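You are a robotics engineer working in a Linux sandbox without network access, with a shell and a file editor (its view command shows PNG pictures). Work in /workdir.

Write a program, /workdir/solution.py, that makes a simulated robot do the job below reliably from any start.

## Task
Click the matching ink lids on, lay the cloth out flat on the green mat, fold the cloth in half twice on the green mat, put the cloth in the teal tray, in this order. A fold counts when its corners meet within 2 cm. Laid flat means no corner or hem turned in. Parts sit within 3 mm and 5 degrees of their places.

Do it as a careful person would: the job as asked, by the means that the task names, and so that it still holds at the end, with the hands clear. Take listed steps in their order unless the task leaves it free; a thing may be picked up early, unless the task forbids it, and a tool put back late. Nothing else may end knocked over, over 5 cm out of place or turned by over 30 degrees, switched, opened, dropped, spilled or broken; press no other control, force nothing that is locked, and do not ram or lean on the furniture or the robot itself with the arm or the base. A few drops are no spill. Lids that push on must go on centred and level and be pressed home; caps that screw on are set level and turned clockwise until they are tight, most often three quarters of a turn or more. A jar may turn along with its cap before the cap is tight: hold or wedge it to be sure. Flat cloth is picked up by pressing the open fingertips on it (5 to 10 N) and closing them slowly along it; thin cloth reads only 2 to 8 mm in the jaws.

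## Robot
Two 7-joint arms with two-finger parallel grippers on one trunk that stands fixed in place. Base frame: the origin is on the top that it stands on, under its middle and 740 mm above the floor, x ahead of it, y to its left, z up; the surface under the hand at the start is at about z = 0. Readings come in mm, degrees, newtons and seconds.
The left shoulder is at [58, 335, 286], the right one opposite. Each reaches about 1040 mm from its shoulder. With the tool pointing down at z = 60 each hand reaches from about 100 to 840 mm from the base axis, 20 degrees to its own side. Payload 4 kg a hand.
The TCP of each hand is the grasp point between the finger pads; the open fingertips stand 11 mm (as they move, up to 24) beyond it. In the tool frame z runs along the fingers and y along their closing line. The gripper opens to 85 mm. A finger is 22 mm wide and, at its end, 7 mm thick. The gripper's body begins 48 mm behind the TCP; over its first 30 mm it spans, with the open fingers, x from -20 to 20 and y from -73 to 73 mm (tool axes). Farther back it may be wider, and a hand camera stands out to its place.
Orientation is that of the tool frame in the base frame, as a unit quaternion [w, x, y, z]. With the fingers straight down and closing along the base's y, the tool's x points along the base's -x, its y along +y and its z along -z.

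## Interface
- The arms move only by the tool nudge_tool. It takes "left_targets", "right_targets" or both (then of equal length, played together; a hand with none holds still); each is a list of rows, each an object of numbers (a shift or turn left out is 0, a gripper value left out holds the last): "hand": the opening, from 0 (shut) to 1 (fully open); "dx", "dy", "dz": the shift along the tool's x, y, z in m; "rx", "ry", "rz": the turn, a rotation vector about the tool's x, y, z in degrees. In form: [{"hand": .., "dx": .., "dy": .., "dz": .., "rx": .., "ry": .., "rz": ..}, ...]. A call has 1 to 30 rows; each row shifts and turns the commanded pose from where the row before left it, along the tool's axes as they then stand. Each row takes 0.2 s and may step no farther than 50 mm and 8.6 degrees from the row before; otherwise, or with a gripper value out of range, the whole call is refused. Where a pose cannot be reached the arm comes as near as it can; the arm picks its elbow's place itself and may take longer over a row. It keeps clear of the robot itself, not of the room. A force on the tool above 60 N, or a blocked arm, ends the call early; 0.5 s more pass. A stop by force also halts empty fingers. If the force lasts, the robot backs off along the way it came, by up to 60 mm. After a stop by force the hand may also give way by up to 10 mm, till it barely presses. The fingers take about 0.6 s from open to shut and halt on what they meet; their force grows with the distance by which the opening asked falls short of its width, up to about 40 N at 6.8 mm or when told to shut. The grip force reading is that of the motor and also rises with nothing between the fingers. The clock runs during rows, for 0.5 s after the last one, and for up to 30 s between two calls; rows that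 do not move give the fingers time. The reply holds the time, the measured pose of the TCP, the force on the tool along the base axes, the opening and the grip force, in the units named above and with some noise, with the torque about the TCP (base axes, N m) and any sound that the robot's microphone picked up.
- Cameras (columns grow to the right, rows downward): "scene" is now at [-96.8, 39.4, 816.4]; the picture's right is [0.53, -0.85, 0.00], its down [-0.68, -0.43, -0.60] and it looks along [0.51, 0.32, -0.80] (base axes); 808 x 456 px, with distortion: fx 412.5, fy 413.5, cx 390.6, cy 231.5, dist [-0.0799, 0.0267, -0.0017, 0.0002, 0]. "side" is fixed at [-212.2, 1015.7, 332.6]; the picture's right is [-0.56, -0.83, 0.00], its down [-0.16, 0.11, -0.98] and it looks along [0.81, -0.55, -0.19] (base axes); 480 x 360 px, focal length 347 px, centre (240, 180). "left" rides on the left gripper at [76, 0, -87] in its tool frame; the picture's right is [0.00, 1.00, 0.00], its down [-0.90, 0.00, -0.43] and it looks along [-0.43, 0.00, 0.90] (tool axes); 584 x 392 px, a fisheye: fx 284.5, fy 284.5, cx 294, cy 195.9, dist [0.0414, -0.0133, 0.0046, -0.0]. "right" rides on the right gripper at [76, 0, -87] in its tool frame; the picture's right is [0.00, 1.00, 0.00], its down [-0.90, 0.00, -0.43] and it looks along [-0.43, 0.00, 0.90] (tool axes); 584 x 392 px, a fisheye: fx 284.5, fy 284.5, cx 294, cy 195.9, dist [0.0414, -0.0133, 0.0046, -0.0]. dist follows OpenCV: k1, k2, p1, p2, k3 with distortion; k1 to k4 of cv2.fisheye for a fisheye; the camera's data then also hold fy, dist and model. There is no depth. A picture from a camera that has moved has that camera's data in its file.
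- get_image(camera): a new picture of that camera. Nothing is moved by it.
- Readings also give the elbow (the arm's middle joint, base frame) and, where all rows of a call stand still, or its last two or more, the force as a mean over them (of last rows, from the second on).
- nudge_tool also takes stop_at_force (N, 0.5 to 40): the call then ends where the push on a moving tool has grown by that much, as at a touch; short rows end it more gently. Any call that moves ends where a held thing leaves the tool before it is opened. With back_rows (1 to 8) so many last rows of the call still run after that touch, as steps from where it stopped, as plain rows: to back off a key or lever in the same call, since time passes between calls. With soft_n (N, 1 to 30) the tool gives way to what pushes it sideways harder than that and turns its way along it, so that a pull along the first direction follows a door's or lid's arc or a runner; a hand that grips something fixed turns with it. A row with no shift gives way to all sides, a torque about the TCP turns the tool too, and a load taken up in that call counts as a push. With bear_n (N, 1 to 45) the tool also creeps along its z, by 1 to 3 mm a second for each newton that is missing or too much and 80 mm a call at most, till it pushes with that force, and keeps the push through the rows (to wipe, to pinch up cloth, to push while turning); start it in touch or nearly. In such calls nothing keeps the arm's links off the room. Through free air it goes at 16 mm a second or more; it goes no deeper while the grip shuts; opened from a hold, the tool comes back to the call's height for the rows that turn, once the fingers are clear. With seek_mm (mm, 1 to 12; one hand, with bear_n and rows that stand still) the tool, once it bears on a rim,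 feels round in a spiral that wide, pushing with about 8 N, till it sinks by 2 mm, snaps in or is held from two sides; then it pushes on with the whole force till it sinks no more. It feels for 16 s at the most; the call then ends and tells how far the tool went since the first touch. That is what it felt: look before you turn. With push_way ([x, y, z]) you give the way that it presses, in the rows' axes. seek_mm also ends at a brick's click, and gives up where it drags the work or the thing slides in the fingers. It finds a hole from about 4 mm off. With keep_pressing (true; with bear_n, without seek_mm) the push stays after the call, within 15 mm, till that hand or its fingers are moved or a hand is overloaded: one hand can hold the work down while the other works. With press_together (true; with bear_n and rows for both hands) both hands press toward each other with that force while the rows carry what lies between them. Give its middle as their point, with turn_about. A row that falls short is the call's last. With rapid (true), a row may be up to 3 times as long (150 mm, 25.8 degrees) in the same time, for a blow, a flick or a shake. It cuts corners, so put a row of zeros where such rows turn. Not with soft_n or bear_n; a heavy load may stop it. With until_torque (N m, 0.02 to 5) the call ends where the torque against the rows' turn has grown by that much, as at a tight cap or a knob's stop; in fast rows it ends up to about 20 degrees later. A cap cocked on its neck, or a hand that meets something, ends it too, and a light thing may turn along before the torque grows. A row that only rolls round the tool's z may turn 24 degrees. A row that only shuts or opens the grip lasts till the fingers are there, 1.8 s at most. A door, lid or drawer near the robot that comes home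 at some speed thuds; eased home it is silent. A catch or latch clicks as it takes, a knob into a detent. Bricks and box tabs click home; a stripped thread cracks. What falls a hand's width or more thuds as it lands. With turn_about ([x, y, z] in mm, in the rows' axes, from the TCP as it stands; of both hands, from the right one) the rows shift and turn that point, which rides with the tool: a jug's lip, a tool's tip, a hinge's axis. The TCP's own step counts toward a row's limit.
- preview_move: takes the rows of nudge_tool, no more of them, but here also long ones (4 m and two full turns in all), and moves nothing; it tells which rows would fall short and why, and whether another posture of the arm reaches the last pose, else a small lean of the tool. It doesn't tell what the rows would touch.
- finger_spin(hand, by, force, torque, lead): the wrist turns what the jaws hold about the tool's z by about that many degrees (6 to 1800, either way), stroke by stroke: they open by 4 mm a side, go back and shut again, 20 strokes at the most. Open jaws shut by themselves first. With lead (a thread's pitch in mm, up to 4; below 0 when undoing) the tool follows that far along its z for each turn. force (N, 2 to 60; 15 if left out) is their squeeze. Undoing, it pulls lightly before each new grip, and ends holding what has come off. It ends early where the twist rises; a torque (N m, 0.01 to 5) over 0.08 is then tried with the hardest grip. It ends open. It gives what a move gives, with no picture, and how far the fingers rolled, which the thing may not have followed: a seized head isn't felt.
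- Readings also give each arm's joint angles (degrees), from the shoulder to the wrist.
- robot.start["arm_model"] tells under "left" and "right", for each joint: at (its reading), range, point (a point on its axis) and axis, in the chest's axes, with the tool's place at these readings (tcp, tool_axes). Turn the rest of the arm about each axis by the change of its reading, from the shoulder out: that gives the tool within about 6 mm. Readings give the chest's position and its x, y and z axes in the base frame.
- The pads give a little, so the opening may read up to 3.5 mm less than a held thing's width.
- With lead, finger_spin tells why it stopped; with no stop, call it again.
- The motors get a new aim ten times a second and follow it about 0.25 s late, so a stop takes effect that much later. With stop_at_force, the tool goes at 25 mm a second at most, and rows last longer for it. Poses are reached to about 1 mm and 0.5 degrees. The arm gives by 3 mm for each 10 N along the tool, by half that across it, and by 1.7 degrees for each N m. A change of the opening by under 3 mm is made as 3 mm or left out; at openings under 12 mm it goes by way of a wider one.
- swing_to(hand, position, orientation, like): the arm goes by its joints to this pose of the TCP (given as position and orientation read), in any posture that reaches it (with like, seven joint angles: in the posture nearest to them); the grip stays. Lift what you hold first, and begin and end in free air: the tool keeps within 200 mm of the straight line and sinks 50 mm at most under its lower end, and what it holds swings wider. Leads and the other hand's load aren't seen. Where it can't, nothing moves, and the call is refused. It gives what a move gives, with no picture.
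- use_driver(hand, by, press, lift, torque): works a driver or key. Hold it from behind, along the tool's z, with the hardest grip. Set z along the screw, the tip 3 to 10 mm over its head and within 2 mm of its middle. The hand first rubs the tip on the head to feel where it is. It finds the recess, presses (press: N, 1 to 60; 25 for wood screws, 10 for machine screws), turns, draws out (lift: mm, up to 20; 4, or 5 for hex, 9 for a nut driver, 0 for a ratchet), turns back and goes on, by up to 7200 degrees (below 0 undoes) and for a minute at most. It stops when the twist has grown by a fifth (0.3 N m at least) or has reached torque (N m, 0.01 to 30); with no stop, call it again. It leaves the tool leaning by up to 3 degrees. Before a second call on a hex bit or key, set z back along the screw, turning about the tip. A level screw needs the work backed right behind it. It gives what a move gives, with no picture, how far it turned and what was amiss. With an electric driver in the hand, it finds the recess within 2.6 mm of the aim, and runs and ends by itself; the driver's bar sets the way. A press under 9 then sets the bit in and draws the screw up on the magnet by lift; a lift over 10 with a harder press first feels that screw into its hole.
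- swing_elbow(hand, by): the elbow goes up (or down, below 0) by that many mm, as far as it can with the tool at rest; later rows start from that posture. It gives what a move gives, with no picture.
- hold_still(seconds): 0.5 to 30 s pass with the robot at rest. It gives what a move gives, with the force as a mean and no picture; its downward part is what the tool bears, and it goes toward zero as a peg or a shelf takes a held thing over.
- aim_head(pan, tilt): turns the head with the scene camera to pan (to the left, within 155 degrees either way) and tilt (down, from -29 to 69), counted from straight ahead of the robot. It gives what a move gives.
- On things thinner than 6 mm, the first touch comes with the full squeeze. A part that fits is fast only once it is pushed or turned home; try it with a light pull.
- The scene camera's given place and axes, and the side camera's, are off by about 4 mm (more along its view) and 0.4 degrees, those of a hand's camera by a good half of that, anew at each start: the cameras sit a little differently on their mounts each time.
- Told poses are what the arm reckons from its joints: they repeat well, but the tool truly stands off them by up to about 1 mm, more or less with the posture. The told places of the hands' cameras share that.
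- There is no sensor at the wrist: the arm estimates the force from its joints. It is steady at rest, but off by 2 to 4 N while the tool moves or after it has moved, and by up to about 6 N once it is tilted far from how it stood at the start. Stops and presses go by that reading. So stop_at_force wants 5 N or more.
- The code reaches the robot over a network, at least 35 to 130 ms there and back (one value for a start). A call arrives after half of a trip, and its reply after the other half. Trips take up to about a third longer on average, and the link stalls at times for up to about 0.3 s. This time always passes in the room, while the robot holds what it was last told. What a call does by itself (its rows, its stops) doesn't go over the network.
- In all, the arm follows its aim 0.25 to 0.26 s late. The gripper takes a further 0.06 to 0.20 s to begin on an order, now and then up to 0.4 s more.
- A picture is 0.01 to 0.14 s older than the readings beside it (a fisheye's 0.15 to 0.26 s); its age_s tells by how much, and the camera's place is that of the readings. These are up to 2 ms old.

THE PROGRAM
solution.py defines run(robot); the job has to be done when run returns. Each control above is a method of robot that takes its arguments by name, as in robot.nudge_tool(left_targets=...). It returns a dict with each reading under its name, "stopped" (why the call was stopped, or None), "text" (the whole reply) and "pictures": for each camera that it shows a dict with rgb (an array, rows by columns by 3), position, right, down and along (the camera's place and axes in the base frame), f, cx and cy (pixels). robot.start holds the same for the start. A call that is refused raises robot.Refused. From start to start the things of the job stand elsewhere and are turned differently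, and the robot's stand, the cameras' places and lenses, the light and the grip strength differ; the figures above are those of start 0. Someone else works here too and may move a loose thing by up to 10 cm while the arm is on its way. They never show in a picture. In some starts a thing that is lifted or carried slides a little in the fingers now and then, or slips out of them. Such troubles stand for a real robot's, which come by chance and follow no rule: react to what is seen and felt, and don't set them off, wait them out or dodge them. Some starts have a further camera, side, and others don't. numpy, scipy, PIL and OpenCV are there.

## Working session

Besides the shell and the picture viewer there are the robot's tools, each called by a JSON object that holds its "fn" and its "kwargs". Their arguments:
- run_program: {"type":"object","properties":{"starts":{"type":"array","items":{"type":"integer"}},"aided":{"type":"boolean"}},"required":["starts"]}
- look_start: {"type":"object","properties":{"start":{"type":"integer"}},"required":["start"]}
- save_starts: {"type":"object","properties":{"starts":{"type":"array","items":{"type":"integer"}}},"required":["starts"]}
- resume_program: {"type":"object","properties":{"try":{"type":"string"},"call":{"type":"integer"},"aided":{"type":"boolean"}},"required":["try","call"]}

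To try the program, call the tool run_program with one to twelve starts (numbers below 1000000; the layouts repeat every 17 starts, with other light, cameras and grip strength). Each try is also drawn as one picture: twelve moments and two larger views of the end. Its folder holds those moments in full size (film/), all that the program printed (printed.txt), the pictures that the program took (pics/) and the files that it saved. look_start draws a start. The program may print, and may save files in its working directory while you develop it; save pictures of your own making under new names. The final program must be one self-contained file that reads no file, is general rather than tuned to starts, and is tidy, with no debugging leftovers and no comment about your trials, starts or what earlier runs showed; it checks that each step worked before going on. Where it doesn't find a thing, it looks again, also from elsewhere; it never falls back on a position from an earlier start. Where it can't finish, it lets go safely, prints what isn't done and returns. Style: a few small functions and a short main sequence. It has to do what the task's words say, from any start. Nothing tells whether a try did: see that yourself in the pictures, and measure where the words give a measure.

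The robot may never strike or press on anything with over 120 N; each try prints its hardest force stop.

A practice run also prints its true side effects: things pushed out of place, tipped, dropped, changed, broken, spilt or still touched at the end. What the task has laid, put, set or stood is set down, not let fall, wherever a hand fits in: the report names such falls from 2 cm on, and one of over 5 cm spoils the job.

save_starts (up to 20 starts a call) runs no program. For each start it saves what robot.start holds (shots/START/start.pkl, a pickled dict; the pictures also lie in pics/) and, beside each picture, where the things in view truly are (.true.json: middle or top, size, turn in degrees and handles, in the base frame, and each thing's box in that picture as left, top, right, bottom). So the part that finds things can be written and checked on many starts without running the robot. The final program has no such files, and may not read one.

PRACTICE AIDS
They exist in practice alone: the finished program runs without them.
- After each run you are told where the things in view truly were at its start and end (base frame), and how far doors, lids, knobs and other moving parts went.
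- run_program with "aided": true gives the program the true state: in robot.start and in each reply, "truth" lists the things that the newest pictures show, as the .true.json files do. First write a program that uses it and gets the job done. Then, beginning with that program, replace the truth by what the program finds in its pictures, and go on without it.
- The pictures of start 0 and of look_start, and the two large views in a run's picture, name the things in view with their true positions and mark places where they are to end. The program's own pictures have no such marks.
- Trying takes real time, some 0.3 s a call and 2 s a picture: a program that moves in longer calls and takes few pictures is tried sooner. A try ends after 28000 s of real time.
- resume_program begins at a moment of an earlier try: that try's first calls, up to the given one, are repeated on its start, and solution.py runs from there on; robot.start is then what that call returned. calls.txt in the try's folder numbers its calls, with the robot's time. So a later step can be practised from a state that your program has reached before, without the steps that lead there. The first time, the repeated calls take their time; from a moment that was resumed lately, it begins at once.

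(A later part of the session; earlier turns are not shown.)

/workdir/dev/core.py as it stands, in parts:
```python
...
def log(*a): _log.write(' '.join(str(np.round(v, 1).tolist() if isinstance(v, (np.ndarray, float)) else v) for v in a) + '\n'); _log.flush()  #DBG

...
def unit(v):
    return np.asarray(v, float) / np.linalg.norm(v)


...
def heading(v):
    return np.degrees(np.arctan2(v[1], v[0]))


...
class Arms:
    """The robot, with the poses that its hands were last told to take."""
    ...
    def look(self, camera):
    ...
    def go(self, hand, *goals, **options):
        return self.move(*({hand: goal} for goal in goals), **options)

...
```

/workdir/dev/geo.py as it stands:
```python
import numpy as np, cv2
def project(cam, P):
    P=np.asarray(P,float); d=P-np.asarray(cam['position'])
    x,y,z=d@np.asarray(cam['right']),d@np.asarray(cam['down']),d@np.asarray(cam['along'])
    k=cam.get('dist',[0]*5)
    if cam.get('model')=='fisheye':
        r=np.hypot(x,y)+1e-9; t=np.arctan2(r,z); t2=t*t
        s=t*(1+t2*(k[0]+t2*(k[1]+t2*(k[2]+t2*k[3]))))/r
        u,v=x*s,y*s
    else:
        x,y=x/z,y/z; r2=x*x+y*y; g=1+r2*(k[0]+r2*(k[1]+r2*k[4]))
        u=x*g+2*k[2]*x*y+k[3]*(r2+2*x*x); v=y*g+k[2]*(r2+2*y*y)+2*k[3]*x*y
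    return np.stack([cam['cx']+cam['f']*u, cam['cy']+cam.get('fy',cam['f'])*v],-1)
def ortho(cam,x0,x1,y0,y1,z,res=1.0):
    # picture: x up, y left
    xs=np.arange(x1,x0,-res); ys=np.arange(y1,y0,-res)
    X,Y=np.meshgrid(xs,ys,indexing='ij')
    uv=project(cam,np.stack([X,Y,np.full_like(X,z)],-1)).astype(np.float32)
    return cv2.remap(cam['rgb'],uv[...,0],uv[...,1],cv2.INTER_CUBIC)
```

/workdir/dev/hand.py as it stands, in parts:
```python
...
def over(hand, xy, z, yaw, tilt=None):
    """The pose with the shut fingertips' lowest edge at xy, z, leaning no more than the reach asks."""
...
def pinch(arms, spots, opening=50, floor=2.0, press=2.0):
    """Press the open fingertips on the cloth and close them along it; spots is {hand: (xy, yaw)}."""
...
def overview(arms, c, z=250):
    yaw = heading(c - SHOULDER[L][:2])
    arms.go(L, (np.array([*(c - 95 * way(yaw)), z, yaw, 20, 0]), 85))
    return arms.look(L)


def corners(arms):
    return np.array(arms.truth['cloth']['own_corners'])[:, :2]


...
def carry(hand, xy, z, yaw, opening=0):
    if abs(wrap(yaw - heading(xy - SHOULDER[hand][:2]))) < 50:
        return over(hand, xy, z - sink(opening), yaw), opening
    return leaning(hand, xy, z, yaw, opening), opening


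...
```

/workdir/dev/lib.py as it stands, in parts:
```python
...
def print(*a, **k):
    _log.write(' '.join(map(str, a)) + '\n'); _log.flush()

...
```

View /workdir/start0/pics/000_scene.png

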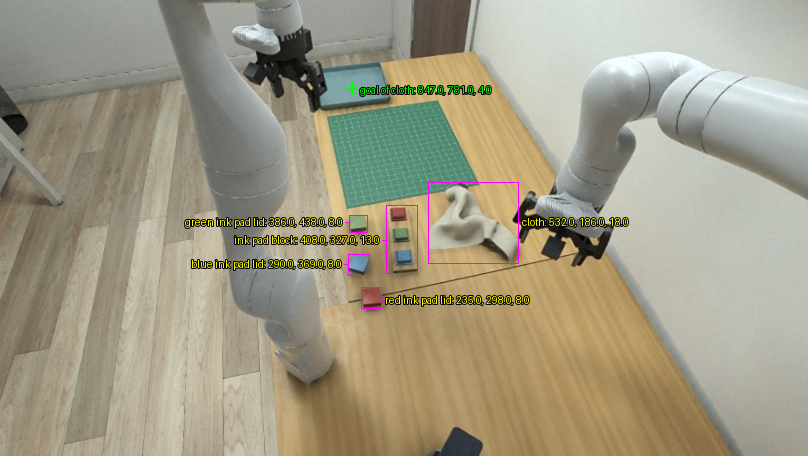

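```bash
cd /workdir; ls runs | tail -20; ls runs/026*; cat dev/top.py dev/crop.py dev/sheet.py; cat dev/e6.py; cat dev/e2.py; cat shots/0/pics/000_scene.true.json | head -80
```

```text
012_start2
012_start4
012_start5
012_start7
012_start8
012_start9
013_start20
014_start122
015_start122
016_start122
017_start122
018_start122
019_start122
020_start122
021_start122
022_start122
023_start122
024_start122
025_start122
026_start122
calls.txt
film
film.png
log.txt
look001_left.pkl
look006_left.pkl
look008_side.pkl
look013_left.pkl
look018_left.pkl
look020_side.pkl
look022_side.pkl
look027_left.pkl
pics
printed.txt
solution.py
import sys, glob, pickle, os, numpy as np, cv2
sys.path.insert(0,'/workdir/dev')
from geo import *
def top(f, half=220, res=0.8, c=None):
    cam,truth,_=pickle.load(open(f,'rb'))
    if c is None:
        if 'cloth' in truth: c=np.array(truth['cloth']['centre'][:2])
        else:
            p,a=np.array(cam['position']),np.array(cam['along']); c=(p-a*p[2]/a[2])[:2]
    n=int(2*half/res); g=(np.arange(n)-n/2)*res
    A,B=np.meshgrid(-g,-g,indexing='ij')
    P=np.stack([c[0]+(A-B)*.7071,c[1]+(A+B)*.7071,np.full_like(A,3)],-1)
    uv=project(cam,P).astype(np.float32)
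    im=cv2.remap(cam['rgb'],uv[...,0],uv[...,1],cv2.INTER_CUBIC)[:,:,::-1].copy()
    if 'cloth' in truth:
        for i,q in enumerate(truth['cloth']['own_corners']):
            o=np.array(cam['position']); q=np.array(q); q=o+(q-o)*(3-o[2])/(q[2]-o[2]+1e-6)
            d=q[:2]-c; a=(d[0]+d[1])*.7071; b=(d[1]-d[0])*.7071
            pt=(int(np.clip(n/2-b/res,-999,2999)),int(np.clip(n/2-a/res,-999,2999)))
            cv2.circle(im,pt,3,(0,0,255),-1); cv2.putText(im,str(i),(pt[0]+5,pt[1]),0,0.5,(0,0,255),1)
        lab=f"{os.path.basename(f)[4:-4]} open {truth['cloth']['lies_open']} top {truth['cloth']['top_z']}"
    else: lab=os.path.basename(f)[4:-4]
    lab=f.split('/')[-2]+' '+lab
    cv2.putText(im,lab,(4,16),0,0.5,(0,0,0),3); cv2.putText(im,lab,(4,16),0,0.5,(0,255,255),1)
    return im
if __name__=='__main__':
    files=[f for p in sys.argv[1].split(',') for f in sorted(glob.glob(p))]
    cols=int(sys.argv[2]) if len(sys.argv)>2 else 3
    res=float(sys.argv[3]) if len(sys.argv)>3 else 0.9
    ims=[top(f,res=res) for f in files]
    cols=min(cols,len(ims))
    while len(ims)%cols: ims.append(ims[0]*0)
    cv2.imwrite('/tmp/a.png',np.vstack([np.hstack(ims[i:i+cols]) for i in range(0,len(ims),cols)]))
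# zoomed crops round the cloth: python3 dev/crop.py 'glob,glob' cols size [skip]
import sys,glob,pickle,os,numpy as np,cv2
sys.path.insert(0,'/workdir/dev')
from geo import project
ims=[]; S=int(sys.argv[3]); skip=int(sys.argv[4]) if len(sys.argv)>4 else 0
for f in [f for p in sys.argv[1].split(',') for f in sorted(glob.glob(p))[skip:]]:
    cam,truth,_=pickle.load(open(f,'rb')); c=truth['cloth']
    uv=project(cam,np.array(c['own_corners']+[c['centre']],float)); m=uv[-1]
    r=max(np.abs(uv-m).max()*1.25,70); s=S/(2*r)
    im=cv2.warpAffine(cam['rgb'][:,:,::-1],np.array([[s,0,S/2-s*m[0]],[0,s,S/2-s*m[1]]]),(S,S),flags=cv2.INTER_CUBIC)
    for i,q in enumerate(uv[:4]):
        pt=tuple(((q-m)*s+S/2).astype(int).tolist()); cv2.circle(im,pt,2,(0,0,255),-1); cv2.putText(im,str(i),(pt[0]+4,pt[1]),0,0.45,(0,0,255),1)
    lab=f.split('/')[-2][:3]+f.split('/')[-2][9:]+' '+os.path.basename(f)[4:-4]
    cv2.putText(im,lab,(4,16),0,0.5,(0,0,0),3); cv2.putText(im,lab,(4,16),0,0.5,(0,255,255),1); ims.append(im)
cols=min(int(sys.argv[2]),len(ims))
while len(ims)%cols: ims.append(ims[0]*0)
cv2.imwrite('/tmp/a.png',np.vstack([np.hstack(ims[i:i+cols]) for i in range(0,len(ims),cols)]))
import sys, glob, cv2, numpy as np, os
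def sheet(files, out, cols=3, w=584):
    ims=[]
    for f in files:
        im=cv2.imread(f); h=int(im.shape[0]*w/im.shape[1]); im=cv2.resize(im,(w,h),interpolation=cv2.INTER_AREA if w<im.shape[1] else cv2.INTER_CUBIC)
        lab=os.path.basename(f)[:-4]
        cv2.putText(im,lab,(4,16),0,0.55,(0,0,0),3); cv2.putText(im,lab,(4,16),0,0.55,(0,255,255),1)
        ims.append(im)
    H=max(i.shape[0] for i in ims)
    ims=[cv2.copyMakeBorder(i,0,H-i.shape[0],0,0,0) for i in ims]
    while len(ims)%cols: ims.append(ims[0]*0)
    cv2.imwrite(out,np.vstack([np.hstack(ims[i:i+cols]) for i in range(0,len(ims),cols)]))
if __name__=='__main__':
    pat=sys.argv[1]
    files=[f for p in pat.split(',') for f in sorted(glob.glob(p)) if '/000_' not in f]
    cols=int(sys.argv[2]) if len(sys.argv)>2 else 3
    w=int(sys.argv[3]) if len(sys.argv)>3 else 584
    if len(sys.argv)>4: files=files[int(sys.argv[4]):int(sys.argv[5])]
    sheet(files,'/tmp/a.png',cols,w); print(len(files))

M = np.array([641., 535.]); T = np.array([822., 819.])
A = lambda a, bb: M + a * way(45) + bb * way(135)

def run(robot):
    b = Arms(robot)
    b.look(L)
    k = corners(b)
    hem0, hem1 = (k[1] + k[2]) / 2, (k[0] + k[3]) / 2
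    e = unit(hem1 - hem0); n = np.array([-e[1], e[0]])
    P = {L: hem0 - 60 * n + 42 * e}
    yaw = heading(e) - 90
    b.go(L, over(L, P[L], 100, yaw))
    log('GRIP', edge_pinch(b, {L: (P[L], heading(-e), yaw)}))
    b.look(L)
    k = corners(b)
    fold_hem(b, P, yaw, e, ((k[0] + k[3]) / 2 - P[L]) @ e, short=55, top=12, brush=11)
    overview(b, M)
    k = corners(b)
    hem = k.mean(0)
    crease = hem - 135 * e - 70 * n
    P = {L: crease + 42 * e}
    b.go(L, over(L, P[L], 100, yaw))
    log('GRIP', edge_pinch(b, {L: (P[L], heading(-e), yaw)}, 55))
    b.look(L)
    b.go(L, carry(L, P[L], 60, yaw), carry(L, P[L] + 60 * e, 180, yaw), step=30)
    b.look('side')
    u = way(45)
    b.go(L, carry(L, T + 75 * u, 170, -45), step=30)
    b.look('side')
    b.go(L, carry(L, T + 70 * u, 110, -45), carry(L, T - 20 * u, 40, -45), carry(L, T - 45 * u, 16, -45), step=20)
    b.look('side')
    b.go(L, carry(L, T - 45 * u, 16, -45, 35))
    b.go(L, carry(L, T - 45 * u, 100, -45, 35))
    b.go(L, pose((760, 660), 260, 40, 35)); b.look(L)
def run(robot):
    b = Bot(robot)
    k = b.corners()
    M = np.array(b.truth['green mat']['top'][:2])
    A = lambda a, bb: M + a * way(45) + bb * way(135)
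    y0 = float(b.rng.choice([-15, -5, 7])); w = int(b.rng.choice([50, 60])); press = float(b.rng.choice([0.5, 2]))
    zend = float(b.rng.choice([10, 30]))
    print('PARAM y0', y0, 'w', w, 'press', press, 'zend', zend)
    b.both([(tip(L, (560, 400), 150, 0), tip(R, (400, 100), 150, 45))])
    pinch(b, {L: (k[3] + 20 * way(175) + 25 * way(265), -5), R: (k[2] + 20 * way(50) + 25 * way(-40), 50)}, 55, 0, press=1)
    def pair(bb, z, w=None, a=-130, D=235):
        return (tip(L, A(a + D, bb), z, 45, w), tip(R, A(a, bb), z, 48, w))
    b.both([(tip(L, b.tips(L)[:2], 100, 10), tip(R, b.tips(R)[:2], 100, 45)), pair(-130, 330, a=-250), pair(-180, 320)], speed=40)
    b.both([pair(-170, 240), pair(50, 40), pair(120, 10)], speed=30)
    b.both([pair(120, 10, 55)])
    b.both([pair(120, 80, 55), (tip(L, A(0, 0), 200, 30), tip(R, (450, 100), 200, 50))])
    overview(b, M)
    k = b.corners()
    far, near = (k[0], k[1])
    e = unit(far - near); n = np.array([-e[1], e[0]]); inset = 17
    pl, pr = far - inset * e + (y0 + w / 2) * n, near + inset * e + (y0 + w / 2) * n
    b.both([(tip(L, pl, 100, heading(e)), tip(R, pr, 100, heading(e)))])
    print('GRIP', pinch(b, {L: (pl, heading(e)), R: (pr, heading(e))}, w, 2, press=press))
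    D = np.linalg.norm(pl - pr) + 2
    b.both([(tip(L, pl, 60, heading(e)), tip(R, pr, 60, heading(e))), pair(60, 320, D=D), pair(180, 310, D=D)], speed=40)
    b.look('side')
    b.both([pair(170, 240, D=D), pair(-50, 50, D=D), pair(-120, zend, D=D)], speed=30)
    b.both([pair(-120, 4, D=D), pair(-120, 4, 30, D=D), pair(-120, 3, 60, D=D)])
    b.both([pair(-120, 80, 55), (tip(L, A(0, 0), 200, 30), tip(R, (450, 100), 200, 50))])
    overview(b, M)
    k = b.corners()
    a, c = (k[2] + k[3]) / 2, (k[0] + k[1]) / 2
    n = unit(c - a); yaw = heading(n) + 90
    off = y0 + w / 2
    print('GRIP', pinch(b, {L: (a + off * n, yaw)}, w, 2, press=press))
    span = np.linalg.norm(c - a) - 2 * off
    H = float(b.rng.choice([60, 110])); print('PARAM H', H)
    b.go(L, [tip(L, a + (off + span * (1 - np.cos(t)) / 2) * n, 6 + H * np.sin(t), yaw) for t in np.linspace(0, np.pi, 16)[1:]])
    b.go(L, [tip(L, c - off * n, 6, yaw, 50)])
    b.go(L, [tip(L, c - off * n, 80, yaw, 50)])
    overview(b, M)
{"time_s": 0.0, "things": [{"name": "ink pad block", "centre": [408.0, 327.0, 13.0], "size": [190.0, 56.0, 25.0], "yaw": -143.0, "tilt": 0, "foot_top_z": [0.0, 25.0], "box": [386, 205, 417, 273]}, {"name": "red ink pad lid", "centre": [235.0, 298.0, 8.0], "size": [39.0, 39.0, 16.0], "yaw": -52.0, "tilt": 0, "foot_top_z": [0.0, 16.0], "box": [361, 287, 381, 308]}, {"name": "green ink pad lid", "centre": [386.0, 438.0, 8.0], "size": [39.0, 39.0, 16.0], "yaw": -139.0, "tilt": 0, "foot_top_z": [0.0, 16.0], "box": [349, 215, 367, 232]}, {"name": "blue ink pad lid", "centre": [290.0, 369.0, 8.0], "size": [39.0, 39.0, 16.0], "yaw": 104.0, "tilt": 0, "foot_top_z": [0.0, 16.0], "box": [348, 254, 369, 275]}, {"name": "cloth", "centre": [532.0, 186.0, 18.0], "corners": [[415.0, 255.0, 1.0], [477.0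, 78.0, 9.0], [547.0, 102.0, 13.0], [626.0, 283.0, 13.0]], "top_z": 55.0, "own_corners": [[568.0, 146.0, 3.0], [477.0, 78.0, 9.0], [415.0, 255.0, 1.0], [614.0, 254.0, 40.0]], "lies_open": 0.28, "box": [428, 182, 518, 263]}, {"name": "green mat", "top": [677.0, 500.0, 2.0], "size": [380.0, 360.0], "yaw": -135.0}, {"name": "cloth tray", "top": [847.0, 781.0, 4.0], "size": [204.0, 224.0], "yaw": -138.0}]}
```

```bash
cd /workdir; cat dev/geo.py; cat > /tmp/lay.py <<'E'
import json,glob,numpy as np,cv2,pickle,sys
sys.path.insert(0,'dev')
from geo import project
ims=[]
for s in range(17):
    th={}
    for f in glob.glob(f'shots/{s}/pics/*.true.json'):
        for t in json.load(open(f))['things']: th[t['name']]=t
    if 'green mat' not in th: print(s,'no mat'); continue
    M=np.array(th['green mat']['top'][:2]); ab=lambda p:np.round([(p[0]-M[0]+p[1]-M[1])*.7071,(p[1]-M[1]-p[0]+M[0])*.7071])
    b=th['ink pad block']; d=np.array([np.cos(np.radians(b['yaw'])),np.sin(np.radians(b['yaw']))])
    ends=sorted([ab(np.array(b['centre'][:2])+k*95*d).tolist() for k in(-1,1)])
    c=th.get('cloth')
    print(s,M,th['green mat']['yaw'],'RS',ab([58,-335]),'block',ends,'tray',ab(th['cloth tray']['top']) if 'cloth tray' in th else None, th.get('cloth tray',{}).get('yaw'),'cloth',c and [ab(k).tolist() for k in c['own_corners']], c and c['lies_open'])
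E
python3 /tmp/lay.py; python3 dev/sheet.py 'runs/012_start2/film/*11*,runs/012_start9/film/*11*,runs/012_start10/film/*11*,runs/012_start16/film/*11*' 2 808; ls runs/012_start9 runs/012_start9/film; ls runs | head -80 | tr '\n' ' '
```

```text
import numpy as np, cv2
def project(cam, P):
    P=np.asarray(P,float); d=P-np.asarray(cam['position'])
    x,y,z=d@np.asarray(cam['right']),d@np.asarray(cam['down']),d@np.asarray(cam['along'])
    k=cam.get('dist',[0]*5)
    if cam.get('model')=='fisheye':
        r=np.hypot(x,y)+1e-9; t=np.arctan2(r,z); t2=t*t
        s=t*(1+t2*(k[0]+t2*(k[1]+t2*(k[2]+t2*k[3]))))/r
        u,v=x*s,y*s
    else:
        x,y=x/z,y/z; r2=x*x+y*y; g=1+r2*(k[0]+r2*(k[1]+r2*k[4]))
        u=x*g+2*k[2]*x*y+k[3]*(r2+2*x*x); v=y*g+k[2]*(r2+2*y*y)+2*k[3]*x*y
    return np.stack([cam['cx']+cam['f']*u, cam['cy']+cam.get('fy',cam['f'])*v],-1)
def ortho(cam,x0,x1,y0,y1,z,res=1.0):
    # picture: x up, y left
    xs=np.arange(x1,x0,-res); ys=np.arange(y1,y0,-res)
    X,Y=np.meshgrid(xs,ys,indexing='ij')
    uv=project(cam,np.stack([X,Y,np.full_like(X,z)],-1)).astype(np.float32)
    return cv2.remap(cam['rgb'],uv[...,0],uv[...,1],cv2.INTER_CUBIC)
0 [677. 500.] -135.0 RS [-1028.  -153.] block [[-407.0, 81.0], [-218.0, 55.0]] tray [319.  78.] -138.0 cloth [[-327.0, -173.0], [-440.0, -157.0], [-358.0, 12.0], [-218.0, -129.0]] 0.28
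1 [677. 500.] -135.0 RS [-1028.  -153.] block [[-446.0, 81.0], [-257.0, 104.0]] tray [326.   9.] -135.0 cloth [[-332.0, -247.0], [-431.0, -248.0], [-441.0, -86.0], [-238.0, -91.0]] 0.36
2 [641. 535.] -135.0 RS [-1027.  -203.] block [[-315.0, 76.0], [-132.0, 23.0]] tray [315.  48.] -133.0 cloth [[-317.0, -191.0], [-397.0, -147.0], [-373.0, -4.0], [-249.0, -136.0]] 0.23
3 [641. 535.] -135.0 RS [-1027.  -203.] block [[-412.0, 84.0], [-223.0, 87.0]] tray [329.  73.] -135.0 cloth [[-317.0, -230.0], [-406.0, -197.0], [-361.0, -62.0], [-160.0, -134.0]] 0.33
4 [677. 500.] -135.0 RS [-1028.  -153.] block [[-433.0, 51.0], [-243.0, 45.0]] tray [322.  38.] -138.0 cloth [[-338.0, -205.0], [-445.0, -184.0], [-349.0, -13.0], [-258.0, -180.0]] 0.26
5 [677. 500.] -135.0 RS [-1028.  -153.] block [[-412.0, 49.0], [-223.0, 46.0]] tray [315.  21.] -135.0 cloth [[-310.0, -241.0], [-411.0, -220.0], [-385.0, -72.0], [-217.0, -142.0]] 0.33
6 [677. 500.] -135.0 RS [-1028.  -153.] block [[-411.0, 40.0], [-221.0, 50.0]] tray [321.  10.] -132.0 cloth [[-332.0, -192.0], [-432.0, -172.0], [-433.0, -19.0], [-233.0, -87.0]] 0.32
7 [677. 500.] -135.0 RS [-1028.  -153.] block [[-410.0, 41.0], [-222.0, 71.0]] tray [315.  21.] -135.0 cloth [[-317.0, -190.0], [-398.0, -146.0], [-373.0, -4.0], [-250.0, -136.0]] 0.23
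8 [677. 500.] -135.0 RS [-1028.  -153.] block [[-419.0, 41.0], [-229.0, 47.0]] tray [326.  21.] -135.0 cloth [[-316.0, -252.0], [-400.0, -202.0], [-351.0, -60.0], [-139.0, -151.0]] 0.32
9 [677. 500.] -135.0 RS [-1028.  -153.] block [[-294.0, 8.0], [-117.0, 76.0]] tray [315.  21.] -135.0 cloth [[-317.0, -190.0], [-398.0, -146.0], [-373.0, -4.0], [-250.0, -136.0]] 0.23
10 [677. 500.] -135.0 RS [-1028.  -153.] block [[-292.0, 58.0], [-111.0, 3.0]] tray [315.  21.] -135.0 cloth [[-317.0, -190.0], [-398.0, -146.0], [-373.0, -4.0], [-250.0, -136.0]] 0.23
11 [641. 464.] -135.0 RS [-977. -153.] block [[-428.0, 46.0], [-238.0, 46.0]] tray [327.  45.] -136.0 cloth [[-286.0, -240.0], [-387.0, -223.0], [-399.0, -83.0], [-196.0, -124.0]] 0.28
12 [677. 500.] -135.0 RS [-1028.  -153.] block [[-412.0, 87.0], [-223.0, 70.0]] tray [318.  33.] -132.0 cloth [[-337.0, -206.0], [-448.0, -204.0], [-372.0, -47.0], [-187.0, -165.0]] 0.35
13 [677. 500.] -135.0 RS [-1028.  -153.] block [[-438.0, 79.0], [-249.0, 59.0]] tray [315.  21.] -135.0 cloth [[-317.0, -190.0], [-398.0, -146.0], [-373.0, -4.0], [-250.0, -136.0]] 0.23
14 [606. 500.] -135.0 RS [-978. -203.] block [[-464.0, 40.0], [-274.0, 56.0]] tray [323.  73.] -137.0 cloth [[-317.0, -191.0], [-398.0, -146.0], [-373.0, -4.0], [-250.0, -136.0]] 0.23
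15 [641. 464.] -135.0 RS [-977. -153.] block [[-401.0, 58.0], [-211.0, 71.0]] tray [324.  35.] -133.0 cloth [[-267.0, -238.0], [-370.0, -261.0], [-390.0, -81.0], [-194.0, -74.0]] 0.32
16 [641. 535.] -135.0 RS [-1027.  -203.] block [[-371.0, 49.0], [-181.0, 62.0]] tray [315.  20.] -135.0 cloth [[-317.0, -191.0], [-397.0, -147.0], [-373.0, -4.0], [-249.0, -136.0]] 0.23
4
runs/012_start9:
calls.txt
film
film.png
log.txt
look003_left.pkl
look006_left.pkl
look008_left.pkl
look010_left.pkl
look012_left.pkl
look016_left.pkl
look019_left.pkl
look021_left.pkl
look027_left.pkl
look035_left.pkl
look036_scene.pkl
look039_left.pkl
look041_left.pkl
look043_left.pkl
look049_left.pkl
look057_left.pkl
look060_left.pkl
look062_left.pkl
look068_left.pkl
look076_left.pkl
look078_left.pkl
look080_left.pkl
look081_scene.pkl
look083_left.pkl
look085_right.pkl
pics
printed.txt
solution.py

runs/012_start9/film:
00_0s.png
01_11s.png
02_17s.png
03_27s.png
04_39s.png
05_49s.png
06_55s.png
07_72s.png
08_78s.png
09_90s.png
10_95s.png
11_104s.png
002_start0 003_start0 004_start0 005_start0 006_start1 006_start11 006_start12 006_start2 006_start3 006_start4 007_start20 007_start3 007_start37 007_start54 007_start71 007_start88 008_start105 008_start122 008_start20 008_start3 008_start37 008_start54 008_start71 008_start88 009_start1 009_start10 009_start14 009_start15 009_start2 009_start3 009_start6 009_start9 010_start1 010_start14 010_start2 010_start3 010_start6 010_start9 011_start14 011_start15 011_start16 011_start2 011_start3 012_start0 012_start1 012_start11 012_start13 012_start14 012_start16 012_start2 012_start4 012_start5 012_start7 012_start8 012_start9 013_start20 014_start122 015_start122 016_start122 017_start122 018_start122 019_start122 020_start122 021_start122 022_start122 023_start122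 024_start122 025_start122 026_start122 
```

View /tmp/a.png

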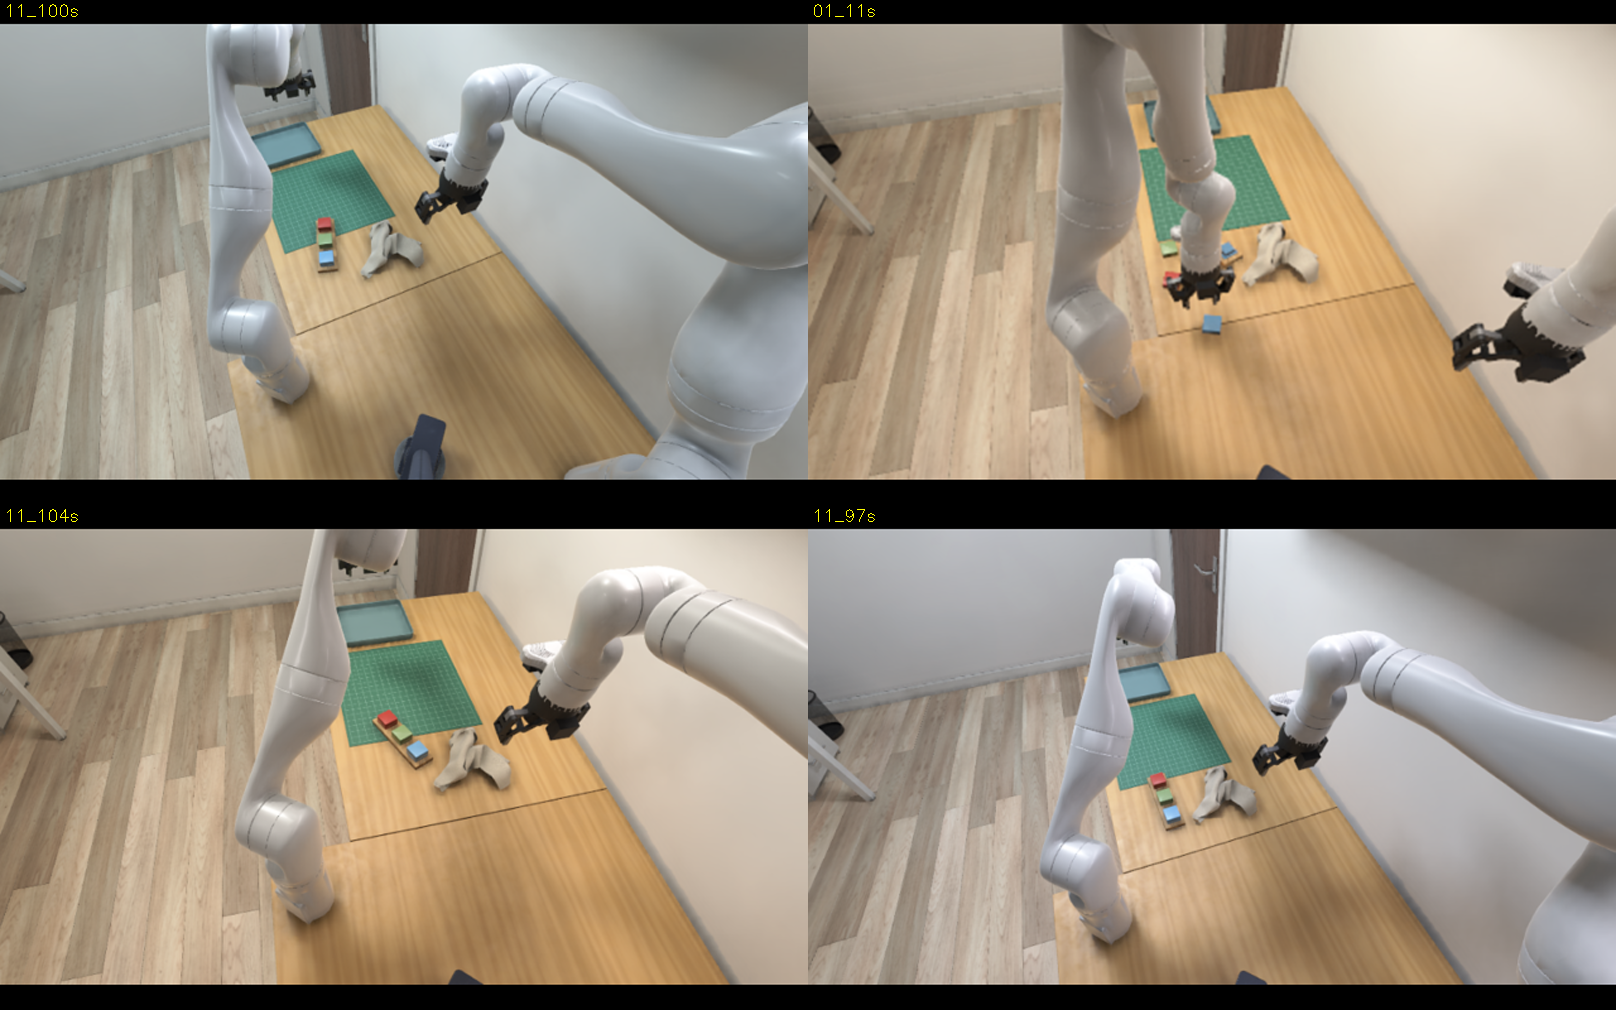

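```bash
cd /workdir; sed -n '/^M = /,$p' runs/025_start122/solution.py; cat runs/025_start122/log.txt | cut -c1-220 | head -30; python3 dev/crop.py 'runs/025_start122/look*,runs/026_start122/look*' 5 380
```

```text
M = np.array([641., 535.]); T = np.array([822., 819.])
A = lambda a, bb: M + a * way(45) + bb * way(135)

def run(robot):
    b = Arms(robot)
    b.look(L)
    k = corners(b)
    hem0, hem1 = (k[1] + k[2]) / 2, (k[0] + k[3]) / 2
    e = unit(hem1 - hem0); n = np.array([-e[1], e[0]])
    mid = (hem0 + hem1) / 2
    yaw = heading(e) - 90
    C = mid - CREASE * n
    b.go(L, over(L, C, 100, yaw))
    log('GRIP', pinch(b, {L: (C, yaw)}, W1, floor=3))
    b.look(L)
    b.go(L, carry(L, C + PULL * n, LIFT, yaw), step=15)
    b.look('side')
    b.go(L, carry(L, C, 10, yaw), step=15)
    b.go(L, carry(L, C, 10, yaw, 40))
    b.go(L, carry(L, C, 80, yaw, 40))
    overview(b, M)
    P = {L: mid - 72 * n}
    b.go(L, over(L, P[L], 100, yaw))
    log('GRIP', pinch(b, {L: (P[L], yaw)}, W2, floor=3))
    b.look(L)
    at = lambda d, z, w=0: carry(L, P[L] + d * e, z, yaw, w)
    b.go(L, at(0, 60), at(60, 160), step=30)
    b.look('side')
    b.go(L, at(60, 135), at(0, 105), at(-80, 45), at(-110, 12), step=20)
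    b.go(L, at(-110, 12, 40))
    b.go(L, at(-120, 70, 40))
    overview(b, M)
[1] picture left [[721.0, 632.0, 3.0], [530.0, 431.0, 4.0], [518.0, 443.0, 3.0], [717.0, 634.0, 3.0]] 0.5 19.0
[2] t=136.2 l n=9 p=[720.0, 437.4, 123.0, -44.9, -0.2, -0.2] F=[1.5, -0.6, -0.3] w=85.1 gf=0.1 
[3] t=137.9 l n=2 p=[720.6, 437.6, 76.5, -44.9, -0.1, -0.0] F=[0.9, 0.2, 0.8] w=75.2 gf=0.1 
[4] t=139.2 l n=3 p=[720.9, 437.4, 18.4, -44.9, -0.1, -0.0] F=[1.2, -1.1, 5.1] w=75.6 gf=1.2 
[5] t=148.9 l n=14 p=[721.1, 436.8, 28.2, -44.6, 0.4, -0.1] F=[1.3, -0.1, 6.5] w=6.8 gf=5.6 
GRIP [6.8]
[6] picture left [[731.0, 620.0, 3.0], [549.0, 418.0, 4.0], [536.0, 429.0, 3.0], [731.0, 612.0, 5.0]] 0.4 34.0
[7] t=150.6 l n=5 p=[709.8, 448.3, 83.4, -44.6, -0.1, -0.0] F=[-0.5, 0.6, -1.4] w=2.7 gf=45.5 
[8] picture side [[736.0, 607.0, 3.0], [554.0, 416.0, 3.0], [541.0, 425.0, 3.0], [734.0, 599.0, 5.0]] 0.4 86.0
[9] t=152.1 l n=4 p=[721.7, 436.1, 37.6, -44.7, 0.0, 0.3] F=[0.1, -1.3, 6.8] w=2.7 gf=45.0 
[10] t=153.3 l n=1 p=[720.5, 437.5, 31.4, -44.7, -0.1, -0.1] F=[0.7, -0.3, 0.6] w=39.9 gf=0.1 
[11] t=154.4 l n=2 p=[720.4, 437.0, 101.2, -44.7, 0.0, -0.1] F=[0.5, 0.9, -1.2] w=39.9 gf=0.1 
[12] t=156.9 l n=9 p=[552.0, 504.1, 250.3, 19.4, 19.9, -0.0] F=[0.4, -0.5, -0.2] w=85.1 gf=0.1 
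[13] picture left [[735.0, 606.0, 3.0], [553.0, 417.0, 4.0], [540.0, 428.0, 3.0], [733.0, 599.0, 5.0]] 0.4 42.0
[14] t=159.5 l n=9 p=[673.8, 484.0, 123.4, -44.5, 0.1, -0.2] F=[1.9, 1.1, 0.6] w=85.1 gf=0.1 
[15] t=160.6 l n=2 p=[673.8, 484.0, 76.9, -44.7, -0.0, -0.3] F=[-0.4, 0.4, -0.5] w=75.2 gf=0.1 
[16] t=161.8 l n=3 p=[674.5, 484.4, 18.3, -44.7, -0.0, -0.3] F=[1.5, 0.3, 6.5] w=75.6 gf=1.5 
[17] t=167.4 l n=14 p=[674.6, 483.7, 27.9, -44.7, -0.0, 0.1] F=[-1.2, 1.4, 3.7] w=3.0 gf=45.2 
GRIP [3.0]
[18] picture left [[721.0, 596.0, 3.0], [564.0, 429.0, 4.0], [572.0, 446.0, 18.0], [720.0, 569.0, 7.0]] 0.3 53.0
[19] t=169.3 l n=6 p=[715.9, 526.4, 183.3, -44.7, 0.0, -0.1] F=[1.7, 0.3, -1.1] w=3.0 gf=44.7 
[20] picture side [[675.0, 569.0, 50.0], [672.0, 559.0, 47.0], [656.0, 568.0, 70.0], [699.0, 551.0, 72.0]] 0.1 209.0
[21] t=173.0 l n=15 p=[597.5, 404.4, 38.9, -44.8, 0.2, 0.2] F=[1.9, 0.7, 4.8] w=3.0 gf=44.6 
[22] t=174.3 l n=1 p=[596.5, 405.5, 33.7, -44.8, 0.1, -0.3] F=[0.4, -0.4, -0.1] w=39.9 gf=0.0 
[23] t=175.4 l n=2 p=[589.3, 398.7, 92.0, -44.8, 0.1, -0.2] F=[2.0, -0.1, 0.5] w=39.9 gf=0.1 
[24] t=177.8 l n=9 p=[552.0, 504.4, 249.7, 19.5, 20.3, -0.4] F=[2.3, 0.0, -0.8] w=85.1 gf=0.0 
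[25] picture left [[634.0, 521.0, 3.0], [632.0, 517.0, 3.0], [605.0, 504.0, 3.0], [648.0, 493.0, 11.0]] 0.2 42.0
```

View /tmp/a.png

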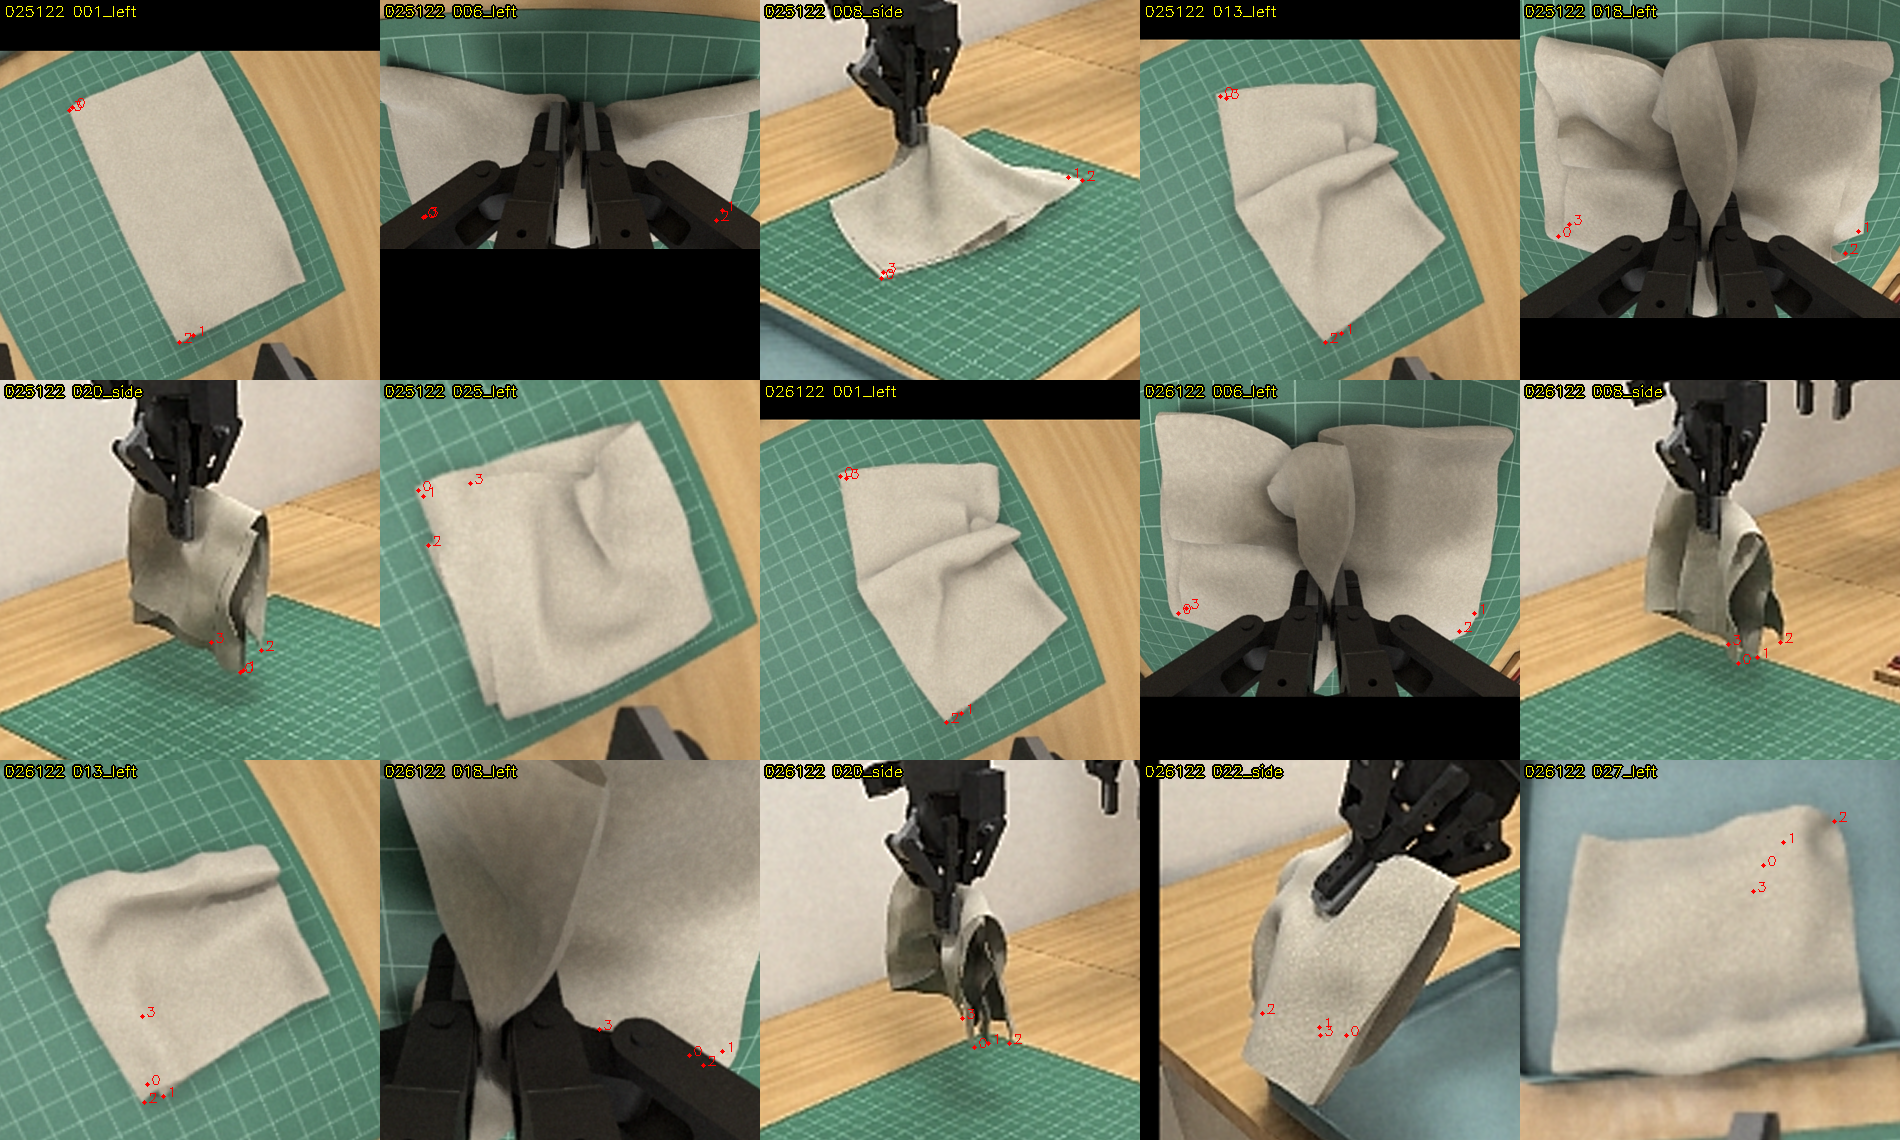

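```bash
cd /workdir; cat > dev/e8.py <<'E'

M = np.array([641., 535.]); T = np.array([822., 819.])

def run(robot):
    b = Arms(robot)
    b.look(L)
    k = corners(b)
    hem0, hem1 = (k[1] + k[2]) / 2, (k[0] + k[3]) / 2
    e = unit(hem1 - hem0); n = np.array([-e[1], e[0]])
    mid = (hem0 + hem1) / 2
    yaw = heading(e) - 90
    C = mid - CREASE * n
    b.go(L, over(L, C, 100, yaw))
    log('GRIP', pinch(b, {L: (C, yaw)}, W1, floor=3))
    at = lambda d, s, z, w=0: carry(L, C + d * e + s * n, z, yaw, w)
    b.go(L, at(0, 30, 100), step=20)
    b.look('side')
    b.go(L, at(0, 80, 170), at(-100, 120, 230), step=25)
    b.look('side')
    b.look(L)
    b.go(L, at(-140, 120, 195), at(-60, 120, 160), at(60, 120, 70), at(130, 120, 10), step=20)
    b.go(L, at(130, 120, 10, 40))
    b.go(L, at(140, 120, 70, 40))
    overview(b, M)
E
grep -n "^CREASE\|^W1\|CREASE *=" runs/025_start122/solution.py
(cat dev/core.py dev/hand.py; echo "CREASE=141; W1=60"; cat dev/e8.py) > solution.py
```

```text
293:CREASE=138; W1=75; W2=75; LIFT=60; PULL=15
```

{"fn": "resume_program", "kwargs": {"try": "019_start122", "call": 63, "aided": true}}

```text
start 122: the program ran to its end; ended at 158 s after 15 calls; force stops 0; side effects: none; picture: runs/027_start122/film.png
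truly, at the start (base frame, mm): ink pad block middle [356.0, 371.0, 13.0], turned -134.0 degrees; red ink pad lid middle [211.0, 338.0, 8.0], turned -61.0 degrees; green ink pad lid middle [330.0, 474.0, 8.0], turned -105.0 degrees; blue ink pad lid middle [279.0, 420.0, 8.0], turned 149.0 degrees; cloth middle [541.0, 203.0, 19.0], its own corners [[579.0, 148.0, 1.0], [493.0, 109.0, 1.0], [429.0, 236.0, 1.0], [623.0, 327.0, 4.0]], 33% lying open; green mat top [641.0, 535.0, 2.0], turned -135.0 degrees; cloth tray top [822.0, 819.0, 4.0], turned -135.0 degrees
truly, at the end (base frame, mm): ink pad block middle [356.0, 371.0, 13.0], turned -134.0 degrees; red ink pad lid middle [211.0, 338.0, 8.0], turned -61.0 degrees; green ink pad lid middle [330.0, 474.0, 8.0], turned -105.0 degrees; blue ink pad lid middle [279.0, 420.0, 8.0], turned 149.0 degrees; cloth middle [666.0, 582.0, 14.0], its own corners [[627.0, 508.0, 6.0], [573.0, 542.0, 6.0], [554.0, 584.0, 3.0], [641.0, 518.0, 3.0]], 23% lying open; green mat top [641.0, 535.0, 2.0], turned -135.0 degrees; cloth tray top [822.0, 819.0, 4.0], turned -135.0 degrees
```

```bash
cd /workdir; d=$(ls -d runs/* | tail -1); grep "picture\|GRIP" $d/log.txt | cut -c1-200; python3 dev/crop.py "$d/look*" 5 380
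```

```text
[1] picture left [[721.0, 632.0, 3.0], [530.0, 431.0, 4.0], [518.0, 443.0, 3.0], [717.0, 634.0, 3.0]] 0.5 19.0
GRIP [6.1]
[7] picture side [[738.0, 581.0, 3.0], [566.0, 426.0, 3.0], [559.0, 432.0, 3.0], [733.0, 575.0, 5.0]] 0.3 124.0
[9] picture side [[581.0, 467.0, 58.0], [530.0, 476.0, 59.0], [514.0, 490.0, 72.0], [600.0, 486.0, 84.0]] 0.2 254.0
[10] picture left [[577.0, 473.0, 58.0], [532.0, 479.0, 59.0], [521.0, 492.0, 71.0], [602.0, 491.0, 85.0]] 0.2 253.0
[15] picture left [[627.0, 508.0, 6.0], [573.0, 542.0, 6.0], [554.0, 584.0, 3.0], [641.0, 518.0, 3.0]] 0.2 41.0
```

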